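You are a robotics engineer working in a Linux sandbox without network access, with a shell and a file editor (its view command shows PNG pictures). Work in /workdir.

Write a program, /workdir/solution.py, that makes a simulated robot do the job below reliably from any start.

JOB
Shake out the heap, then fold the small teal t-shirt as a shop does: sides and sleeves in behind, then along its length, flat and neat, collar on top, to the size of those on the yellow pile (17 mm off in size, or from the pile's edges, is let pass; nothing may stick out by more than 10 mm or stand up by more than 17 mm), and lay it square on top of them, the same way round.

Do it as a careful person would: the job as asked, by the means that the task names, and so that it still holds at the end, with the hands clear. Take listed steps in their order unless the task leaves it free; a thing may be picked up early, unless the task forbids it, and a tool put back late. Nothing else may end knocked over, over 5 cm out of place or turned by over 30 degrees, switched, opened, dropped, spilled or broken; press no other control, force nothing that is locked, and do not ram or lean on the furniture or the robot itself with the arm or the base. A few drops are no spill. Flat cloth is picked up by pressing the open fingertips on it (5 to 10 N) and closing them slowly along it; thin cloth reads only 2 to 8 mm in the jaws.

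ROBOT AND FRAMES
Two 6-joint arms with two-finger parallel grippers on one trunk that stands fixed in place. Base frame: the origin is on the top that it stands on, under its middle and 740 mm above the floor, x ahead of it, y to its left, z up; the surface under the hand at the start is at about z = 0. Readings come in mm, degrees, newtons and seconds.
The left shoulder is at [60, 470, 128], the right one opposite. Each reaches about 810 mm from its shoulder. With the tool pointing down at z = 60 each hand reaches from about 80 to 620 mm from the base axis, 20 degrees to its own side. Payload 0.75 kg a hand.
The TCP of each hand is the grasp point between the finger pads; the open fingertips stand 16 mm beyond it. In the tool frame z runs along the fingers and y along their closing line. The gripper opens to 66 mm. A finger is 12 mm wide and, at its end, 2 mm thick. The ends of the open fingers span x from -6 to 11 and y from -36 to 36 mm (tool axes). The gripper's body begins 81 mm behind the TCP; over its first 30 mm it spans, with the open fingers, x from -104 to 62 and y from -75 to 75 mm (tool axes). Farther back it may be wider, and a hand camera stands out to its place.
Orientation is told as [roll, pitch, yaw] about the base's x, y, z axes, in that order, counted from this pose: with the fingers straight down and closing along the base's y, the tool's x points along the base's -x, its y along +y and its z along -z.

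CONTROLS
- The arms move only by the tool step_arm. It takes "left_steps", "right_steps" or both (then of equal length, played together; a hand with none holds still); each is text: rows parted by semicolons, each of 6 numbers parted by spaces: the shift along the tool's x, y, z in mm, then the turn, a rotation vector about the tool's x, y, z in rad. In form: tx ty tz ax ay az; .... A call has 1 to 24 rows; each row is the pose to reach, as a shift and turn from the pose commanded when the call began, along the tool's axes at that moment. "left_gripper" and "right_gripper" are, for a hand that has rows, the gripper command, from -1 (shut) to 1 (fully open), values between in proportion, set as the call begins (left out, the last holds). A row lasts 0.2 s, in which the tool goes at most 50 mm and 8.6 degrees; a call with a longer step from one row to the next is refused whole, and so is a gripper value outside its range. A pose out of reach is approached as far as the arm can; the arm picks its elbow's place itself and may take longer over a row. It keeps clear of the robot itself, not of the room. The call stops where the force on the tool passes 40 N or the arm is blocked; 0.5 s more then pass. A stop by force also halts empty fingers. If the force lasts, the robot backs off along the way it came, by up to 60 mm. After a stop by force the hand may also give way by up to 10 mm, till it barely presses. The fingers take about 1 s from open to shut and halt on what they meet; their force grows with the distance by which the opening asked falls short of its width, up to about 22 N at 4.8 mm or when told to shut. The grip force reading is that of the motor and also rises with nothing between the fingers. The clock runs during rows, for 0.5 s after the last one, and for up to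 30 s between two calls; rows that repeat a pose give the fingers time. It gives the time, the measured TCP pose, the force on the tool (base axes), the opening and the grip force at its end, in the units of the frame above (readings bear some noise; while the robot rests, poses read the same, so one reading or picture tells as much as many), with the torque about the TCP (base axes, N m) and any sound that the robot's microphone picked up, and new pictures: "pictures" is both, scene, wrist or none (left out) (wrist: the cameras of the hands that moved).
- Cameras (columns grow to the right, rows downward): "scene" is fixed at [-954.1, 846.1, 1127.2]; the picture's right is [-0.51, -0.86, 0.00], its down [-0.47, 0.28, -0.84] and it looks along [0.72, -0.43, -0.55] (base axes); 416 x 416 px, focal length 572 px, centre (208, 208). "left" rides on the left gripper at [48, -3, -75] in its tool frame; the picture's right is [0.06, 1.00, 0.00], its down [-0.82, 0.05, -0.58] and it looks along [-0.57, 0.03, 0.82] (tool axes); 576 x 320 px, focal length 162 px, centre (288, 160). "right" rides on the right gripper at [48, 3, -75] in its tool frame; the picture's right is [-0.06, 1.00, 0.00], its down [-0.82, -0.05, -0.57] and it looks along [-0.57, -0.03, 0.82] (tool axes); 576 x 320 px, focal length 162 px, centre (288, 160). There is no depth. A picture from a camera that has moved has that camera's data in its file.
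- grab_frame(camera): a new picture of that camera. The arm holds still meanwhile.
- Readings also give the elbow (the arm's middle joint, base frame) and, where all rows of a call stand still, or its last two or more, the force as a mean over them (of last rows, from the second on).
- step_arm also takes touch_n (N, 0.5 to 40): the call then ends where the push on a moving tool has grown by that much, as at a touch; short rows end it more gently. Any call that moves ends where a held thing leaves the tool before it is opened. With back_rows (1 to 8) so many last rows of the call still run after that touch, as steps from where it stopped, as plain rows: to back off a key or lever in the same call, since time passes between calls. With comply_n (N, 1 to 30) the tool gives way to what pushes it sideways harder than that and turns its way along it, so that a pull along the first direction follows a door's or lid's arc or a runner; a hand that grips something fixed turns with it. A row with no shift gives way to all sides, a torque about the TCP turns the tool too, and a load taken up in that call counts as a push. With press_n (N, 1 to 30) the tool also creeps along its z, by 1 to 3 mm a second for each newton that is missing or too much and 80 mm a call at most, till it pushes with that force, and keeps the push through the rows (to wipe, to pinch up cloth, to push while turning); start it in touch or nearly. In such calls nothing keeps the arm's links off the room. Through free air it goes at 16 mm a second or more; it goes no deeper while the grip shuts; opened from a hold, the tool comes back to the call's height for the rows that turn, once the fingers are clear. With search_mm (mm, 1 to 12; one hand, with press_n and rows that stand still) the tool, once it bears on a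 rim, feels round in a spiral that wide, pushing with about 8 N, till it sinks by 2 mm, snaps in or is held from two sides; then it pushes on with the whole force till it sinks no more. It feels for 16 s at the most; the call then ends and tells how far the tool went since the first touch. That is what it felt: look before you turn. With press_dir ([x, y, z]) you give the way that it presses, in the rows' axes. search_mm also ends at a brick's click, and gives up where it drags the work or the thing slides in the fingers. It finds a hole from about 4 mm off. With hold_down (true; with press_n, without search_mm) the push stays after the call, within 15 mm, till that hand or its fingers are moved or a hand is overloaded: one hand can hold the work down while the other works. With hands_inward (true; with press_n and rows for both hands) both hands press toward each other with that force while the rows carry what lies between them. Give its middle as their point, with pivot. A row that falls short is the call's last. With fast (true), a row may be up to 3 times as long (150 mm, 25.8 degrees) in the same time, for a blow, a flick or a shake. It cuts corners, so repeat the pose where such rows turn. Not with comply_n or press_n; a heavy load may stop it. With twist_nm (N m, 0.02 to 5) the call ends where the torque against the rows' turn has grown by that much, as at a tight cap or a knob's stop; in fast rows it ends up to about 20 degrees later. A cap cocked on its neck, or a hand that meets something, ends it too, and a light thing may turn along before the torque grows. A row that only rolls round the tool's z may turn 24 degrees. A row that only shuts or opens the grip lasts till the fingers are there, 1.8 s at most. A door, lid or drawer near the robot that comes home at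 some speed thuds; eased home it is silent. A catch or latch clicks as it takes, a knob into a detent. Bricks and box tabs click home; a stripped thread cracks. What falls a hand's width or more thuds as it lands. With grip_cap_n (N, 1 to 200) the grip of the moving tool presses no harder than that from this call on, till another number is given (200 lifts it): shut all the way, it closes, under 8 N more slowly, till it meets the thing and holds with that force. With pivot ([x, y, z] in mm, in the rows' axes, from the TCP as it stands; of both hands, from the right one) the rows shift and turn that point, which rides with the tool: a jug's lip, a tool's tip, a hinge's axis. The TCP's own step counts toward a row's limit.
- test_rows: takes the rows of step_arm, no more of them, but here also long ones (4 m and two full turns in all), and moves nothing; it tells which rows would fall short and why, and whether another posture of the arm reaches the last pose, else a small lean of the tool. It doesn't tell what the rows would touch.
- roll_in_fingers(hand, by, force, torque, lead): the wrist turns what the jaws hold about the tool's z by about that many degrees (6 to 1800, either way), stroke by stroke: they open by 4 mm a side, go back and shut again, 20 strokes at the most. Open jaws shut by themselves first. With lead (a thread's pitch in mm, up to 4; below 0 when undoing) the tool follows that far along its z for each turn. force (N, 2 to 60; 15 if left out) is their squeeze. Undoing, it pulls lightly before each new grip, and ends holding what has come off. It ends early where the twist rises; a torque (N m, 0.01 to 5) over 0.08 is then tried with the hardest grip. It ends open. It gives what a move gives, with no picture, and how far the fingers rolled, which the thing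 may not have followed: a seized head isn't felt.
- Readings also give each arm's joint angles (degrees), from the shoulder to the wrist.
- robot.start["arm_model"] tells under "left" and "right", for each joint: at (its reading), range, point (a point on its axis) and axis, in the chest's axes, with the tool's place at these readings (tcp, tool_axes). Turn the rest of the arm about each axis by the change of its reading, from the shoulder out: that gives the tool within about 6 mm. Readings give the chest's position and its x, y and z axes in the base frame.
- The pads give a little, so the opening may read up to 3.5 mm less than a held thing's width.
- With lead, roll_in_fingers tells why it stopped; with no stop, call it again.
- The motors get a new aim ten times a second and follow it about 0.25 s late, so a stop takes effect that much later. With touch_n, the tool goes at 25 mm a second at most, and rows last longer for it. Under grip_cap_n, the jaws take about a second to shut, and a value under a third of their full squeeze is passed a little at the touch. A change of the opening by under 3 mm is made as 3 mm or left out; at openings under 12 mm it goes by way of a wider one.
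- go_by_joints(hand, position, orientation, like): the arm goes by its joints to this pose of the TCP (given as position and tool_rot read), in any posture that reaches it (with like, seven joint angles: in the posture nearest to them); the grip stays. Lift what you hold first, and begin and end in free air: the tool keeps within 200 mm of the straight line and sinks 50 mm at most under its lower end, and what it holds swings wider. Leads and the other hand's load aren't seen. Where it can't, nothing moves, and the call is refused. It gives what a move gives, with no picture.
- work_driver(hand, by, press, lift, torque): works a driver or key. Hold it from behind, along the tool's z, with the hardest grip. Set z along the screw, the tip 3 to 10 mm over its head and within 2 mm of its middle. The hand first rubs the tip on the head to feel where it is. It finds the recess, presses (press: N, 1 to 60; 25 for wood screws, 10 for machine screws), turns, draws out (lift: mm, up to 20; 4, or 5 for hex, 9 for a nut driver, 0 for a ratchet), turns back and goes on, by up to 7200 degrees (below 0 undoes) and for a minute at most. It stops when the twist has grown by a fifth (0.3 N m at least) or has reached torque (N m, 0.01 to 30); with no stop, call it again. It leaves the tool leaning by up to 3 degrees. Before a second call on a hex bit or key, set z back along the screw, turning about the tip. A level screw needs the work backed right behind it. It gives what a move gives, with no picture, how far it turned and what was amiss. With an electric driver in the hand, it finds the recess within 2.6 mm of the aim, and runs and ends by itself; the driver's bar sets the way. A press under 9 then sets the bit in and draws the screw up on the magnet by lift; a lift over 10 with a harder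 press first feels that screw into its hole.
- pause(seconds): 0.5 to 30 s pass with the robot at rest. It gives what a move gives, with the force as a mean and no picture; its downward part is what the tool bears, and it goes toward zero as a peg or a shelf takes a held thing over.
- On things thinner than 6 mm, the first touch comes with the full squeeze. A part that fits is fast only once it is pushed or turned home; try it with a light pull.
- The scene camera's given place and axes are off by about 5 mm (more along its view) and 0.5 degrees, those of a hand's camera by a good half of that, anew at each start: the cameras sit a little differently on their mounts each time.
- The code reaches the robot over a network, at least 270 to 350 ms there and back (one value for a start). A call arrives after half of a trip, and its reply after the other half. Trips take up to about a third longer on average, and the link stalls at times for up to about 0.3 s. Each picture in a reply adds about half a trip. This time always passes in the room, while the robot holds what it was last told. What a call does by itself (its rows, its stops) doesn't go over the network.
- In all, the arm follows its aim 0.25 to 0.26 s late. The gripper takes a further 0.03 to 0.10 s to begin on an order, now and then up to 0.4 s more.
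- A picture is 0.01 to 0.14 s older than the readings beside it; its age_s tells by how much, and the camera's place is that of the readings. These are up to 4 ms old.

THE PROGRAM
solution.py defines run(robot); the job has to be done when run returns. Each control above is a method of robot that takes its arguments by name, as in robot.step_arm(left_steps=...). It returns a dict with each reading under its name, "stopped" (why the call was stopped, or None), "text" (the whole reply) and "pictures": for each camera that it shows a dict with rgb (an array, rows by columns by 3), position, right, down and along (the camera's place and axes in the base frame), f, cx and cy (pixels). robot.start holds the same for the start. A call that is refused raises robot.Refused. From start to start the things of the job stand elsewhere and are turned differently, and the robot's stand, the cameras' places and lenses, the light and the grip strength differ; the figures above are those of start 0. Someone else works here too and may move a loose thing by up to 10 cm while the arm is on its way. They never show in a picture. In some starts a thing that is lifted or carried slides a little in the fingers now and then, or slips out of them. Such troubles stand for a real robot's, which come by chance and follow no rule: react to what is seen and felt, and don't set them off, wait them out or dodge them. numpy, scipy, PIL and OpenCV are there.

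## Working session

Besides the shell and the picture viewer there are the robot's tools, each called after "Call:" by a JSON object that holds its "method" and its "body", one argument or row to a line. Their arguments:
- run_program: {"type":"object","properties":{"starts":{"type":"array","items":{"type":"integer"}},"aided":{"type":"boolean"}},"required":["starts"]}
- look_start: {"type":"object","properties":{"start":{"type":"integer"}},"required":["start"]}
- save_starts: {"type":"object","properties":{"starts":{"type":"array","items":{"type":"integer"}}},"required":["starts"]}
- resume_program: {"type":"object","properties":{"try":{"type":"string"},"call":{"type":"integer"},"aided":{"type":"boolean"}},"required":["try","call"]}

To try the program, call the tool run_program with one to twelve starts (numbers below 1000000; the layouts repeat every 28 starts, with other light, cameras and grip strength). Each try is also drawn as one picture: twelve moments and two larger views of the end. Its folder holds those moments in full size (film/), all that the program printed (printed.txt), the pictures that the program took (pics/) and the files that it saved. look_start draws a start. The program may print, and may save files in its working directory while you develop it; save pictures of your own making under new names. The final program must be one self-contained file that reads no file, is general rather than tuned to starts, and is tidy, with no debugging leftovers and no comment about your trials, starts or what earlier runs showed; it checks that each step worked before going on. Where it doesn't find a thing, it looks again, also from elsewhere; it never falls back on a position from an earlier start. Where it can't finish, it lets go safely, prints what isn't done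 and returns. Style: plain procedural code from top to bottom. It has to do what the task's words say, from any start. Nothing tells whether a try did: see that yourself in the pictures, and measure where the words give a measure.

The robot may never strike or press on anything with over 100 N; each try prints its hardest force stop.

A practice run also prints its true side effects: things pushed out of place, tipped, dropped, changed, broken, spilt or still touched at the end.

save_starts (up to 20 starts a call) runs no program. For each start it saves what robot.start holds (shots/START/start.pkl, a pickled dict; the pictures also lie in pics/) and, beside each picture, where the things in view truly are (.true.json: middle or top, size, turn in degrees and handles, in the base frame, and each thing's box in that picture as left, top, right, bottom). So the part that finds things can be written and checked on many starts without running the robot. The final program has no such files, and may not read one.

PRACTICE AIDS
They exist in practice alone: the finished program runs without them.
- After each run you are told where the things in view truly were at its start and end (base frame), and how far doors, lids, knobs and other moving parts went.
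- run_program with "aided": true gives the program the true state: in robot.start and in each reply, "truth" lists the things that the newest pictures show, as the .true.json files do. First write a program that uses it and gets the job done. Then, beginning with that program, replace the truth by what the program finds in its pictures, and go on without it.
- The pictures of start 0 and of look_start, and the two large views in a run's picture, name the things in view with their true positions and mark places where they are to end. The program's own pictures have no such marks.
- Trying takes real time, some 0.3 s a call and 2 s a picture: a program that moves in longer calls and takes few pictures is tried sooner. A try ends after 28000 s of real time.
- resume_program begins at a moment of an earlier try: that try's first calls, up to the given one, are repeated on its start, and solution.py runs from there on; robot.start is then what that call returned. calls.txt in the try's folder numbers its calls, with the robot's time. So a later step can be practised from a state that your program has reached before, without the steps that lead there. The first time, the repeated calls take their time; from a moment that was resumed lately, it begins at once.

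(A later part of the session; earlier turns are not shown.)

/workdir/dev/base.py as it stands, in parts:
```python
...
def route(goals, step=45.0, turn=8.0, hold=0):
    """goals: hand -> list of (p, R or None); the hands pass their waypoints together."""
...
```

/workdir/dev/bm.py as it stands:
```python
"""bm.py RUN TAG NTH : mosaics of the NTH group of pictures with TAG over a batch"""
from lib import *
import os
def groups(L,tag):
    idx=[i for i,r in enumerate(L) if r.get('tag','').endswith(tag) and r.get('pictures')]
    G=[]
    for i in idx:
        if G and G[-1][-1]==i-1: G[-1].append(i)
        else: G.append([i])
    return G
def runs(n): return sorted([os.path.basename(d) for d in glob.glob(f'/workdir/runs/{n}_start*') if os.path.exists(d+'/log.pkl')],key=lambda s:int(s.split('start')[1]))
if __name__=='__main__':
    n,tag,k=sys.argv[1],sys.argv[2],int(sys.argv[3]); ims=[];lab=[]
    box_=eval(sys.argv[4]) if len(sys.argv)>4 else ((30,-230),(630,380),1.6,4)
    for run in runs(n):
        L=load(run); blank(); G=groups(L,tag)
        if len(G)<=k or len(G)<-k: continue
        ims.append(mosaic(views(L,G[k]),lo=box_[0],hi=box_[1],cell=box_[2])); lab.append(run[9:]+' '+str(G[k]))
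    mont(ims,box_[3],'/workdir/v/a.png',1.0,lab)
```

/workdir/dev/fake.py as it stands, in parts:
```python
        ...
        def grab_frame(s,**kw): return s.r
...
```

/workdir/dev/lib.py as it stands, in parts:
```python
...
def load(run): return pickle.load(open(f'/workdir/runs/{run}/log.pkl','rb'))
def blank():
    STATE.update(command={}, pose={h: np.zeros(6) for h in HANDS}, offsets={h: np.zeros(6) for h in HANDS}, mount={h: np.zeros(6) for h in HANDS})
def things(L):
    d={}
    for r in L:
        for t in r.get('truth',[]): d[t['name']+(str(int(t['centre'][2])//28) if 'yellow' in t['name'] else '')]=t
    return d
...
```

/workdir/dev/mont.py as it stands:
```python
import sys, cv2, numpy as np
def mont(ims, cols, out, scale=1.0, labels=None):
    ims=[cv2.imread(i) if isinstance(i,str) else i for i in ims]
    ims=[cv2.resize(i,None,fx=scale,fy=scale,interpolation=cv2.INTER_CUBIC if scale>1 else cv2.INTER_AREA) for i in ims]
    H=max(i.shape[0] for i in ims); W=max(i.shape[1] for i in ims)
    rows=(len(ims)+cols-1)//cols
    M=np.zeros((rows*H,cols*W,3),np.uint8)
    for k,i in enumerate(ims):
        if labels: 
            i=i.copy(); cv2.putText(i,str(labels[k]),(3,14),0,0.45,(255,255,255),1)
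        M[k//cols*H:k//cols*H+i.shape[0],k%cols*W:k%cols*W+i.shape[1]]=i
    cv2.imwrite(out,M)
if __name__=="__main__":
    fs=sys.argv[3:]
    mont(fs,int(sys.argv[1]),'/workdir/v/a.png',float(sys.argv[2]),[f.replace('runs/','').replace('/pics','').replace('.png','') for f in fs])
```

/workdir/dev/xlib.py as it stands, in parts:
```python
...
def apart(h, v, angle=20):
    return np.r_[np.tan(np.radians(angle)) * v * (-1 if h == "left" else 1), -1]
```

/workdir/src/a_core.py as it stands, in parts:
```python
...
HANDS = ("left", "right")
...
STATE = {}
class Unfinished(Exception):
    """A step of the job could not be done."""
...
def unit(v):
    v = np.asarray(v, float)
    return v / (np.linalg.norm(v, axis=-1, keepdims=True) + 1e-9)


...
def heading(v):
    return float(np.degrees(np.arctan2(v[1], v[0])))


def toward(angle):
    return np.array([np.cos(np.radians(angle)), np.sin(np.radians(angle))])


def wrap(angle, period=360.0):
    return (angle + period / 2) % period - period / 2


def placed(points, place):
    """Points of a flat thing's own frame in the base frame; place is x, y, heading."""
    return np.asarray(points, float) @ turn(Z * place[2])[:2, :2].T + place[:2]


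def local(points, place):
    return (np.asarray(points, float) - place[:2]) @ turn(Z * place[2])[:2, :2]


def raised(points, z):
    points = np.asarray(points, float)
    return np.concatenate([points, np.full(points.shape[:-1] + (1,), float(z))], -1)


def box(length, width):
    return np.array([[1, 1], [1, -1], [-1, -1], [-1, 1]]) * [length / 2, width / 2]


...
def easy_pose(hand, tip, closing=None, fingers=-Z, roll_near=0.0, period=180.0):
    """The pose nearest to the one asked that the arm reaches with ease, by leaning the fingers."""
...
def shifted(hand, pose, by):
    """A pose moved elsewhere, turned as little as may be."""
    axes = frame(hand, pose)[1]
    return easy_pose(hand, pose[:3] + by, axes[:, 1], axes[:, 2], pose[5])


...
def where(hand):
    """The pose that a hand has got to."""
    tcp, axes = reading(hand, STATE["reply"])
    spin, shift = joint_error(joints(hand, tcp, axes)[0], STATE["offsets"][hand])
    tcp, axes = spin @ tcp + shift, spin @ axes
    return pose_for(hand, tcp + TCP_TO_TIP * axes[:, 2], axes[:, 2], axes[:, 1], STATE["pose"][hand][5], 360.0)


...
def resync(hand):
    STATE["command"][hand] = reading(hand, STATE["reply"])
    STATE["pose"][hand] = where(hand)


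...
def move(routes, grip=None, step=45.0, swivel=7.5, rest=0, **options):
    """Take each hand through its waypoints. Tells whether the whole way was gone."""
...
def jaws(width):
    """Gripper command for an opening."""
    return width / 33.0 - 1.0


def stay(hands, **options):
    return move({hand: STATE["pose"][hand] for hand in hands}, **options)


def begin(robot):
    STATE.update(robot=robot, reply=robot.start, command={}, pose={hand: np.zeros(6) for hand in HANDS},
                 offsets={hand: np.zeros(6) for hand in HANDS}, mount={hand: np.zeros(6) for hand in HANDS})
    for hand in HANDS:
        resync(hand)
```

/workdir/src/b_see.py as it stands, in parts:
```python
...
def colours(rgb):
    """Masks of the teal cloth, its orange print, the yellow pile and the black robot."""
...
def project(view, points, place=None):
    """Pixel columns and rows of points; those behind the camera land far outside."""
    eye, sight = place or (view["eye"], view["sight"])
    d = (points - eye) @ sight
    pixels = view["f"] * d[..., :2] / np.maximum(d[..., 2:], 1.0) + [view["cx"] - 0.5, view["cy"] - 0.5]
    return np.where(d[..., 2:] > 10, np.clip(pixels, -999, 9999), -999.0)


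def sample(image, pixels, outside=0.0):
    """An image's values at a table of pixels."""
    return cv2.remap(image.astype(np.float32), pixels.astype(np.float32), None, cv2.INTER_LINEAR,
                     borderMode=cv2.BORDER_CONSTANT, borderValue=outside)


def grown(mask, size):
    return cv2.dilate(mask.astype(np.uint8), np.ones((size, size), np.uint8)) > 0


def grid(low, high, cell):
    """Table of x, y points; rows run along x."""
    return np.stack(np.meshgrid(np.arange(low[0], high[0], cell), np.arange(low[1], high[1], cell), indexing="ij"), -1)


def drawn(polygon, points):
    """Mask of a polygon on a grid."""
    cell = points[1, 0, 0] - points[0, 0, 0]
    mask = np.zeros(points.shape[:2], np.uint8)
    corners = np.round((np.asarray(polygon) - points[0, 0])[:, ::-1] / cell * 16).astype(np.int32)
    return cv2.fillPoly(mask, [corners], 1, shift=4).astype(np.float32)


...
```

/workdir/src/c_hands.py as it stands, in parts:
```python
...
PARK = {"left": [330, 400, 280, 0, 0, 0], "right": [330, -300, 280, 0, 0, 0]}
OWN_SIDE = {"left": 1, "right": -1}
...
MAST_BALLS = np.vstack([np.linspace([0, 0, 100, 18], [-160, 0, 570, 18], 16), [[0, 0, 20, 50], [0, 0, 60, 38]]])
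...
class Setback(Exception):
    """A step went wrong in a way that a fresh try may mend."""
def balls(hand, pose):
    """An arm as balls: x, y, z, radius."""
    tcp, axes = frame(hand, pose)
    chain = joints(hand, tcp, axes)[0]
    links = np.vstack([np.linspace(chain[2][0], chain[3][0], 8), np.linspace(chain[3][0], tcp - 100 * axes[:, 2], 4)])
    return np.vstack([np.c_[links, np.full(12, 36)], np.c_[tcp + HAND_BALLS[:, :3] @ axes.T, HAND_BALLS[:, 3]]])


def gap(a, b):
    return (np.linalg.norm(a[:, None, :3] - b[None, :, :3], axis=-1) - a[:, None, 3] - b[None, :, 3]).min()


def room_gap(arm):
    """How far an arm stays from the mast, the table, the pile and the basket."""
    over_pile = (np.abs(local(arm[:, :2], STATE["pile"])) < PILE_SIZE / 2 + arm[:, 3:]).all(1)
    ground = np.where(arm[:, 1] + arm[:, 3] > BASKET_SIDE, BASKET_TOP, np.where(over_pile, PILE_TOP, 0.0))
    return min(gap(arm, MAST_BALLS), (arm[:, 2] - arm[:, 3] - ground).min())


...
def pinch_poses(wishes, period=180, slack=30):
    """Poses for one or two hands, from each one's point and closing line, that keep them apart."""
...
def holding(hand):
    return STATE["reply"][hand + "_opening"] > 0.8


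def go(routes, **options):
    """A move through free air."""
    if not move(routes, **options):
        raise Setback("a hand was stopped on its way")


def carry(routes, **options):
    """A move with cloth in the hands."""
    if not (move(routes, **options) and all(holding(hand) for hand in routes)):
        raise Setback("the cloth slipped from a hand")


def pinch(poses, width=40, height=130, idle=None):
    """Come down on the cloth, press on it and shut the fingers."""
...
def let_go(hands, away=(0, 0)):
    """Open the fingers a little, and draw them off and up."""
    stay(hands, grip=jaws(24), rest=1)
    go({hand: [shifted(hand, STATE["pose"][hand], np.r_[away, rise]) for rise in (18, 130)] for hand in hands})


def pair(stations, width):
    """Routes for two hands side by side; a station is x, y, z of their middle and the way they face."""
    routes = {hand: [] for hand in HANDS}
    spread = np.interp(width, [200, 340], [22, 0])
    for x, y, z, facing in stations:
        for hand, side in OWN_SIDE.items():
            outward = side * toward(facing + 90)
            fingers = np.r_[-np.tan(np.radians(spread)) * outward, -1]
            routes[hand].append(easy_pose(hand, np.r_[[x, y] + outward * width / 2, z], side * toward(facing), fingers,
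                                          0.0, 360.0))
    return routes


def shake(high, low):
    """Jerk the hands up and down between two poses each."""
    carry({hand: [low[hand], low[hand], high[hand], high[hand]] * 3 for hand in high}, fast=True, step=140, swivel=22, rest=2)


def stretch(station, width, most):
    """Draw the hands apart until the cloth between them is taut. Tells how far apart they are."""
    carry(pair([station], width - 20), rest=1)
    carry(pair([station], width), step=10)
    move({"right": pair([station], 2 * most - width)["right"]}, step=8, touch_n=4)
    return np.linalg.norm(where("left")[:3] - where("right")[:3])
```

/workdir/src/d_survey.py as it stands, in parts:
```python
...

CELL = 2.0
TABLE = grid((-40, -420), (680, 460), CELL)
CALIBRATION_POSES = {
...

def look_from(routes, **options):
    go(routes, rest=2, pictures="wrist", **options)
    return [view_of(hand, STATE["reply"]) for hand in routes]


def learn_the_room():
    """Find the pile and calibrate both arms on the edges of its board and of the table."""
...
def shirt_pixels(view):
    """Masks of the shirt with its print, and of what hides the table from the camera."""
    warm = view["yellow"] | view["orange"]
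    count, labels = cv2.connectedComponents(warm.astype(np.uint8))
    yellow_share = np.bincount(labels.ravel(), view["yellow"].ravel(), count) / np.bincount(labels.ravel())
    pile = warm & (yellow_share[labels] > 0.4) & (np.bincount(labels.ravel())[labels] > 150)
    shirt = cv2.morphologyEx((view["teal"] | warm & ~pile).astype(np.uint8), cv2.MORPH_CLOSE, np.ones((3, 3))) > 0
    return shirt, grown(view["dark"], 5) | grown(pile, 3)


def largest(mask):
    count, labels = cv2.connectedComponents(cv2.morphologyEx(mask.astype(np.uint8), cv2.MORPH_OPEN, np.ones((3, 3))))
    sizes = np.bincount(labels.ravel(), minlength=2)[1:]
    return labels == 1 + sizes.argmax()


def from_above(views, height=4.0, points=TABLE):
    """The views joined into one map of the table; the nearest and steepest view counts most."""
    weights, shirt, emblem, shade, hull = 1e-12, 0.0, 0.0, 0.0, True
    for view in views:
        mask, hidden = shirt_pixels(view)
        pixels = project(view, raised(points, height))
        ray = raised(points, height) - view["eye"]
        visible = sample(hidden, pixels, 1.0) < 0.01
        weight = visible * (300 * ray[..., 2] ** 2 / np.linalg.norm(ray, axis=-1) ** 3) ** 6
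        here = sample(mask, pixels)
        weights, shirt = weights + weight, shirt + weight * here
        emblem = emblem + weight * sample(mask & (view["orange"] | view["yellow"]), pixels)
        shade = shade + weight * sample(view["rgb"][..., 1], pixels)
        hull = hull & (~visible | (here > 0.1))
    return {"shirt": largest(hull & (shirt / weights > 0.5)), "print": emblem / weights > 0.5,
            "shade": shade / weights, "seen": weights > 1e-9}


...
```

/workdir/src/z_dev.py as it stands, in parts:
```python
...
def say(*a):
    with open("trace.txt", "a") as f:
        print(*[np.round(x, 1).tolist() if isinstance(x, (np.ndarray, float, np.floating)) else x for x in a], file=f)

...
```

View /workdir/v/a.png

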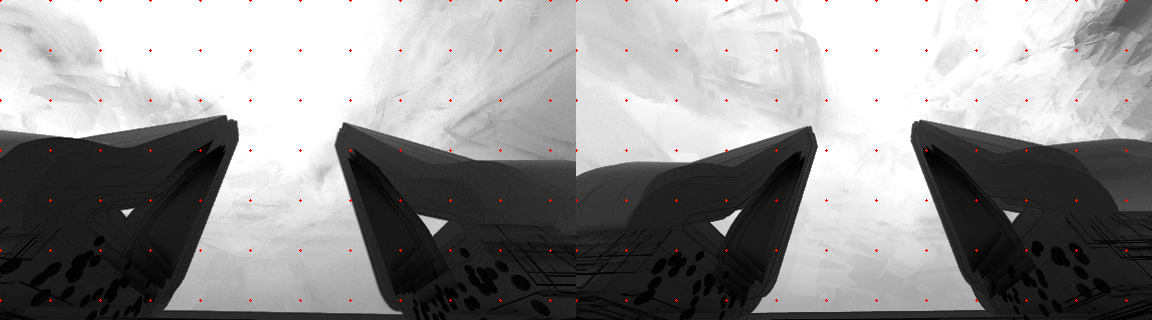

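```bash
cd /workdir; python - <<'E'
s=open('src/d_survey.py').read()
s=s.replace('''def look_from(''','''OPEN_FINGERS = np.array([[0, 126], [90, 132], [226, 109], [243, 117], [243, 142], [196, 262], [168, 304], [392, 304],
                         [368, 275], [331, 146], [335, 120], [345, 117], [478, 155], [576, 156], [576, 320], [0, 320]])


def look_from(''',1).replace("]]}\n\n\nOPEN_F","]]}\nOPEN_F")
s=s.replace('''    return shirt, grown(view["dark"], 5) | grown(pile, 3)''','''    fingers = cv2.fillPoly(np.zeros(shirt.shape, np.uint8), [OPEN_FINGERS], 1)[:, ::OWN_SIDE[view["hand"]]] > 0
    return shirt, pile, fingers | grown(view["dark"], 7)''')
s=s.replace("Masks of the shirt with its print, and of what hides the table from the camera.","Masks of the shirt with its print, of the pile, and of the robot.")
a=s.index("def from_above"); 
s=s[:a]+'''def from_above(views, height=4.0):
    """The views joined into maps of the table; the nearest and steepest view counts most.

    The footprint is where all views see the shirt, which also holds for a tall heap.
    """
    points = raised(TABLE, height)
    weights, sums, footprint = 1e-12, 0.0, True
    for view in views:
        shirt, pile, robot = shirt_pixels(view)
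        pixels, ray = project(view, points), points - view["eye"]
        visible = sample(robot, pixels, 1.0) < 0.01
        weight = visible * (300 * ray[..., 2] ** 2 / np.linalg.norm(ray, axis=-1) ** 3) ** 6
        here = np.stack([sample(mask, pixels) for mask in (shirt, pile, shirt & (view["orange"] | view["yellow"]))])
        weights, sums = weights + weight, sums + weight * here
        footprint = footprint & (~visible | (here[0] + here[1] > 0.1))
    shirt, pile, emblem = sums / weights > 0.5
    return {"shirt": largest(shirt), "footprint": largest(shirt & footprint), "pile": largest(pile), "print": emblem}


def area(mask):
    return mask.sum() * CELL ** 2


def survey(stations=(150, 320, 490)):
    """Look over the free part of the table with both hands."""
    views = []
    for x in sorted(stations, reverse=bool(STATE["pose"]["left"][0] > np.mean(stations))):
        views += look_from({"left": easy_pose("left", [x, 220, 300], Y), "right": easy_pose("right", [x, -40, 300], Y)}, grip=1)
    sight = from_above(views)
    if area(sight["shirt"]) < 5000:
        raise Unfinished("the teal shirt was not found")
    return sight


def end_of(shirt, direction):
    """The outermost bit of cloth in a direction, and the way it points."""
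    points = TABLE[shirt]
    tip = points[np.argmax(points @ direction)]
    tip = points[np.linalg.norm(points - tip, axis=1) < 10].mean(0)
    outward = unit(tip - points[np.linalg.norm(points - tip, axis=1) < 45].mean(0))
    return tip + 3 * outward, outward


def rim(mask, place, axis, side, stations):
    """How far a mask reaches along one of a place's axes, to one side, at some stations on the other."""
    points = local(TABLE[mask], place)
    return side * np.array([np.max(side * points[np.abs(points[:, 1 - axis] - station) < 1.5, axis], initial=-999) + 0.5
                            for station in stations])


def fitted_line(stations, values):
    """Slope, offset and unevenness of the line through most of some values."""
    first, second = np.triu_indices(len(stations), len(stations) // 3)
    slope = np.median((values[second] - values[first]) / (stations[second] - stations[first]))
    offset = np.median(values - slope * stations)
    return slope, offset, np.percentile(np.abs(values - slope * stations - offset), 90)


def find_hem(shirt):
    """The middle of the hem with the way to the collar, and its two corners; None unless it lies flat."""
    patch, best, place = grid((-252, -252), (253, 253), 3 * CELL), 0.8, None
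    for angle in range(0, 360, 4):
        def region(start, end, half):
            return drawn(placed(box(end - start, 2 * half) + [(start + end) / 2, 0], np.array([0, 0, angle])), patch)
        inside = region(8, 160, HALF_WIDTH - 8)
        around = region(-30, 160, HALF_WIDTH + 30) * (1 - region(-8, 170, HALF_WIDTH + 8))
        score = cv2.filter2D(shirt[::3, ::3].astype(np.float32), -1, inside / inside.sum() - around / around.sum(),
                             borderType=cv2.BORDER_CONSTANT)
        if score.max() > best:
            best, place = score.max(), np.r_[TABLE[::3, ::3].reshape(-1, 2)[score.argmax()], angle]
    if place is None:
        return None
    across, along = np.arange(-125.0, 126, 5), np.arange(20.0, 161, 5)
    slope, offset, uneven = fitted_line(across, rim(shirt, place, 0, -1, across))
    sides = [fitted_line(along, rim(shirt, place, 1, side, along)) for side in (1, -1)]
    if uneven > 10 or max(side[2] for side in sides) > 10 or abs(sides[0][1] - sides[1][1] - 2 * HALF_WIDTH) > 25:
        return None
    corners = placed([[offset + slope * side[1], side[1]] for side in sides], place)
    return np.r_[corners.mean(0), heading(corners[0] - corners[1]) - 90], corners


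def find_collar(shirt, hem):
    """The middle between the collar's two points; None unless collar and shoulders lie flat."""
    across = np.arange(-110.0, 111, 4)
    shape = np.interp(np.abs(across), [0, 25, 42, 50, 128], [-14, -12, -6, 0, -28])
    fits = [(fitted_line(across, rim(shirt, hem, 0, 1, across + shift) - shape), shift) for shift in range(-60, 61, 2)]
    (_, length, uneven), shift = min(fits, key=lambda fit: fit[0][2])
    say("collar", length, uneven, shift)
    return placed([length, shift], hem) if uneven < 8 and abs(length - SHIRT_LENGTH) < 25 else None
'''
s=s.replace("CELL = 2.0\n","SHIRT_LENGTH, HALF_WIDTH = 425.0, 153.0\nCELL = 2.0\n")
open('src/d_survey.py','w').write(s)

s=open('src/c_hands.py').read()
s=s[:s.index("def stretch")].rstrip()+"\n"
s=s.replace("min(gap(arm, MAST_BALLS), (arm","min(gap(arm, MAST_BALLS) - 15, (arm")
a=s.index("def pair"); b=s.index("def shake")
s=s[:a]+'''def pair(stations, width):
    """Routes for two hands side by side; a station is x, y, z of their middle and the way they face."""
    routes = {hand: [] for hand in HANDS}
    for x, y, z, facing in stations:
        best = None
        for spread, back in sorted(np.ndindex(7, 5), key=lambda leans: leans[0] + 1.5 * leans[1]):
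            poses = {}
            for hand, side in OWN_SIDE.items():
                outward = side * toward(facing + 90)
                fingers = np.r_[-np.tan(np.radians(6 * spread)) * outward - np.tan(np.radians(10 * back)) * toward(facing), -1]
                poses[hand] = easy_pose(hand, np.r_[[x, y] + outward * width / 2, z], side * toward(facing), fingers,
                                        side * 20 - facing, 360.0)
            arms = [balls(hand, pose) for hand, pose in poses.items()]
            clearance = min(gap(*arms) - 10, gap(np.vstack(arms), MAST_BALLS) - 20)
            if best is None or clearance > best[0]:
                best = clearance, poses
            if clearance > 15:
                break
        for hand in HANDS:
            routes[hand].append(best[1][hand])
    return routes


'''+'''def shake(routes):
    """Jerk the hands up and down between two poses each, and end at the first."""
    carry({hand: route[0] for hand, route in routes.items()})
    carry({hand: [low, low, high, high] * 3 for hand, (high, low) in routes.items()}, fast=True, step=100, swivel=22, rest=2)


def pinch_pair(points, inward, **options):
    """Pinch an edge of the cloth with both hands, the left at the first point. Tells how far apart they are."""
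    facing = toward(heading(points[0] - points[1]) - 90)
    poses = pinch_poses({hand: (np.r_[point + 9 * inward, 0], OWN_SIDE[hand] * facing) for hand, point in zip(HANDS, points)},
                        period=360, slack=20)
    if poses is None:
        raise Setback("the hands cannot get at the cloth's edge")
    pinch(poses, **options)
    return np.linalg.norm(points[0] - points[1])
'''
open('src/c_hands.py','w').write(s)
E
cat > src/e_spread.py <<'E'

# ---------------------------------------------------------------- shaking out

TRAIL_FROM, TRAIL_TO = np.array([425.0, -10.0, 500.0]), np.array([170.0, 260.0, 170.0])
SPREAD_AT = np.array([130.0, 160.0, -12.0])


def pinch_end(hand, shirt, directions, idle=None):
    """Pinch the first of the cloth's ends that the hand can get at."""
    for direction in directions:
        tip, outward = end_of(shirt, direction)
        poses = pinch_poses({hand: (np.r_[tip - 16 * outward, 0], outward)})
        if poses:
            return pinch(poses, width=54, idle=idle)
    raise Setback("the %s hand cannot get at the shirt" % hand)


def hang_and_trail():
    """Shake the shirt from the left hand and trail it on the table, so that its lowest end lies apart.

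    Returns the cloth's footprint and how far that end is from the hand along the cloth.
    """
    carry({"left": shifted("left", STATE["pose"]["left"], Z * 150)})
    shake({"left": [easy_pose("left", [380, 80, z], period=360.0) for z in (550, 470)]})
    carry({"left": easy_pose("left", TRAIL_FROM, period=360.0)}, rest=2)
    carry({"left": [easy_pose("left", point, period=360.0) for point in np.linspace(TRAIL_FROM, TRAIL_TO, 4)[1:]]}, step=35)
    views = look_from({"right": easy_pose("right", [260, -40, 260], Y)}, grip=1)
    views += look_from({"right": easy_pose("right", [420, -10, 260], Y)})
    shirt = from_above(views)["footprint"]
    if area(shirt) < 3000:
        raise Setback("the trailing shirt was not seen")
    held = where("left")
    tip = end_of(shirt, unit((TRAIL_FROM - TRAIL_TO)[:2]))[0]
    return shirt, np.linalg.norm(tip - held[:2]) + 0.55 * held[2]


def open_out(shirt):
    """Find two far ends of the crumpled shirt, shake it between them and lay it down."""
    points = TABLE[shirt]
    directions = sorted((toward(angle) for angle in range(0, 360, 20)),
                        key=lambda d: points.mean(0) @ d - (points @ d).max() - 25 * d[0])
    pinch_end("left", shirt, directions, ["right"])
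    along_trail = [unit((TRAIL_FROM - TRAIL_TO)[:2])]
    for regrasp in range(4):
        shirt, length = hang_and_trail()
        say("length", length)
        if length > 435 or regrasp == 3:
            break
        carry({"left": shifted("left", STATE["pose"]["left"], [-20, 20, -125])})
        let_go(["left"])
        pinch_end("left", shirt, along_trail, ["right"])
    pinch_end("right", shirt, along_trail)
    width = min(length - 65, 400)
    shake(pair([(300, 80, 470, 0), (300, 80, 390, 0)], width))
    carry(pair([(210, 80, 370, 0)], width), rest=2)
    carry(pair([(330, 80, 260, 0), (450, 80, 140, 0), (560, 80, 30, 0)], width), step=35)
    let_go(HANDS)


def print_faces_robot(middle):
    """Whether the scene camera sees the print on the shirt that hangs by its hem under a point."""
    picture = STATE["robot"].grab_frame(camera="scene")["pictures"]["scene"]
    camera = np.array(picture["position"]), np.stack([picture["right"], picture["down"], picture["along"]], 1)
    window = np.insert(grid((-70, -330), (71, -170), 4.0), 0, 0.0, axis=-1) + middle
    share = sample(colours(picture["rgb"])["orange"], project(picture, window, camera)).mean()
    say("print share", 100 * share)
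    return share > 0.04


def change_hands(width):
    """Put the hem down pointing away from the robot, and take each corner with the other hand."""
    carry(pair([(300, 130, 440, -45), (300, 130, 300, -80), (300, 130, 170, -80), (300, 70, 90, -80), (300, 10, 22, -80)], width))
    corners = np.array([where(hand)[:2] for hand in HANDS])
    let_go(HANDS)
    go(pair([(300, 60, 200, -60), (300, 60, 200, 0)], 380))
    go(pair([(300, 30, 160, 60)], 340))
    pinch_pair(corners[::-1] - 14 * toward(100), toward(100), width=50)
    carry(pair([(300, 60, 200, 90), (300, 80, 400, 45)], width))


def lay_by_hem(hem, corners):
    """Shake the shirt by its hem and lay it out face down, the collar toward the robot."""
    inset = corners + 20 * unit(corners[::-1] - corners)
    width = pinch_pair(inset[np.argsort(-inset[:, 1])], toward(hem[2])) + 4
    middle = np.mean([where(hand)[:2] for hand in HANDS], axis=0)
    carry(pair([(*(middle + [300, 80]) / 2, 200, 0)], width))
    hang = pair([(300, 80, 510, 0), (300, 80, 450, 0)], width)
    shake(hang)
    if print_faces_robot([300, 80, 510]):
        change_hands(width)
        shake(hang)
    way = [(*placed([x, 0], SPREAD_AT), z, SPREAD_AT[2]) for x, z in ((-30, 460), (-30, 430), (120, 290), (280, 140), (385, 42), (420, 20))]
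    carry(pair(way[:1], width), rest=4)
    carry(pair(way[1:], width), step=35)
    let_go(HANDS, 14 * toward(SPREAD_AT[2]))


def lies_ready(sight, hem):
    """The place of the shirt's hem and its length, if it lies flat and face down where it can be folded."""
    collar = find_collar(sight["shirt"], hem)
    say("print", area(sight["print"]), "hem", hem)
    if collar is None or area(sight["print"]) > 600 or abs(wrap(hem[2] - SPREAD_AT[2] - 180)) > 15:
        return None
    return np.r_[hem[:2], heading(collar - hem[:2])], np.linalg.norm(collar - hem[:2])


def spread():
    """Work on the shirt until it lies ready to be folded."""
    lays = 0
    for _ in range(10):
        sight = survey()
        found = find_hem(sight["shirt"])
        ready = found and lies_ready(sight, found[0])
        if ready:
            return (sight["shirt"],) + ready
        try:
            if found and lays < 3:
                lays += 1
                lay_by_hem(*found)
            else:
                lays = 0
                open_out(sight["footprint"])
        except Setback as setback:
            say("SETBACK", setback)
            put_down()
    raise Unfinished("the shirt would not lie flat")
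E
cat >> src/c_hands.py <<'E'


def put_down():
    """Lower whatever the hands still hold to the free part of the table, let go and draw back."""
    for hand in HANDS:
        resync(hand)
    held = [hand for hand in HANDS if holding(hand) and STATE["reply"][hand + "_opening"] < 15]
    for hand in HANDS:
        if hand not in held:
            move({hand: STATE["pose"][hand]}, grip=jaws(30))
            move({hand: [shifted(hand, STATE["pose"][hand], Z * max(0, 160 - STATE["pose"][hand][2])), PARK[hand]]})
    if len(held) == 2:
        width = np.linalg.norm(where("left")[:3] - where("right")[:3])
        move(pair([(330, 110, max(where("left")[2], 200), 0), (400, 110, 35, 0)], width))
    elif held:
        hand, height = held[0], max(where(held[0])[2], 200)
        move({hand: [easy_pose(hand, [330, 100, z], roll_near=STATE["pose"][hand][5]) for z in (height, 50)]})
    if held:
        stay(held, grip=jaws(30), rest=1)
        move({hand: shifted(hand, STATE["pose"][hand], Z * 150) for hand in held})
E
cat > dev/x4.py <<'E'
def run(robot):
    begin(robot)
    learn_the_room()
    say("pile", STATE["pile"], "room", STATE["room"])
    say("READY", *spread()[1:])
E
python - <<'E'
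import sys; sys.path.insert(0,'/workdir/dev')
import lib
from bm import *
lib.say=print
for run in runs('014'):
    L=load(run); blank(); G=groups(L,'survey')
    t=time.time(); s=from_above(views(L,G[-1])); f=find_hem(s['shirt']); T=things(L[:G[-1][-1]+1])['small teal t-shirt']['own_corners']
    print(run, area(s['shirt']), area(s['footprint']), area(s['print']), f and (f[0], f[1].ravel()), np.array(T)[:2,:2].ravel(), round(time.time()-t,1))
L=load('011_start0'); s=from_above(views(L,[10,11])); f=find_hem(s['shirt']); print(f, find_collar(s['shirt'],f[0]))
L=load('013_start0'); s=from_above(views(L,[13,14])); f=find_hem(s['shirt']); print(f, f and find_collar(s['shirt'],f[0]))
E
```

```text
014_start0 25820.0 24384.0 244.0 None [197. 131. 188. 189.] 0.5
014_start1 24208.0 23804.0 176.0 None [147.  81. 138. 139.] 0.5
014_start2 106676.0 105040.0 0.0 (array([239.7,  78.5,  -1.3]), array([243.5, 238.1, 236. , -81.2])) [231. -75. 243. 238.] 0.5
014_start3 26500.0 23788.0 0.0 None [213. 249. 222. 191.] 0.5
014_start4 110240.0 109464.0 0.0 (array([226.2,  57.9,  -2.2]), array([232.1, 212.8, 220.3, -97.1])) [235. 198. 219. -98.] 0.5
014_start5 112760.0 109888.0 816.0 (array([227.9,  42.3,   0.6]), array([ 226.1,  203.7,  229.6, -119.2])) [ 228.  205.  234. -105.] 0.5
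014_start6 116156.0 115072.0 0.0 (array([246.3,  70.7,  -2. ]), array([251.8, 230. , 240.7, -88.5])) [243. -85. 254. 227.] 0.5
014_start7 103760.0 102892.0 0.0 (array([247.6,  88.4,  -7.5]), array([268.3, 246.1, 226.8, -69.4])) [234. -64. 267. 243.] 0.5
014_start8 92204.0 90696.0 0.0 None [ 445.  -56.  527. -119.] 0.5
014_start11 110744.0 108928.0 0.0 (array([248.2,  62. ,  -1.1]), array([251.3, 217. , 245.1, -93. ])) [254. 201. 242. -89.] 0.4
014_start18 112976.0 111360.0 344.0 (array([220.5,  51.2,  -0.8]), array([ 222.9,  215. ,  218.1, -112.5])) [ 224.  211.  221. -110.] 0.4
014_start24 71160.0 70128.0 0.0 None [ 340.   40.  460. -207.] 0.4
collar 409.57237127197675 10.539676275277628 -42
(array([101.4, 121.8,  -3. ]), array([[109.3, 273.4],
       [ 93.5, -29.8]])) None
collar 430.86011724958894 14.449384666658062 -2
(array([ 504.5,  102.9, -189.7]), array([[480.5, -37.1],
       [528.4, 242.8]])) None
```

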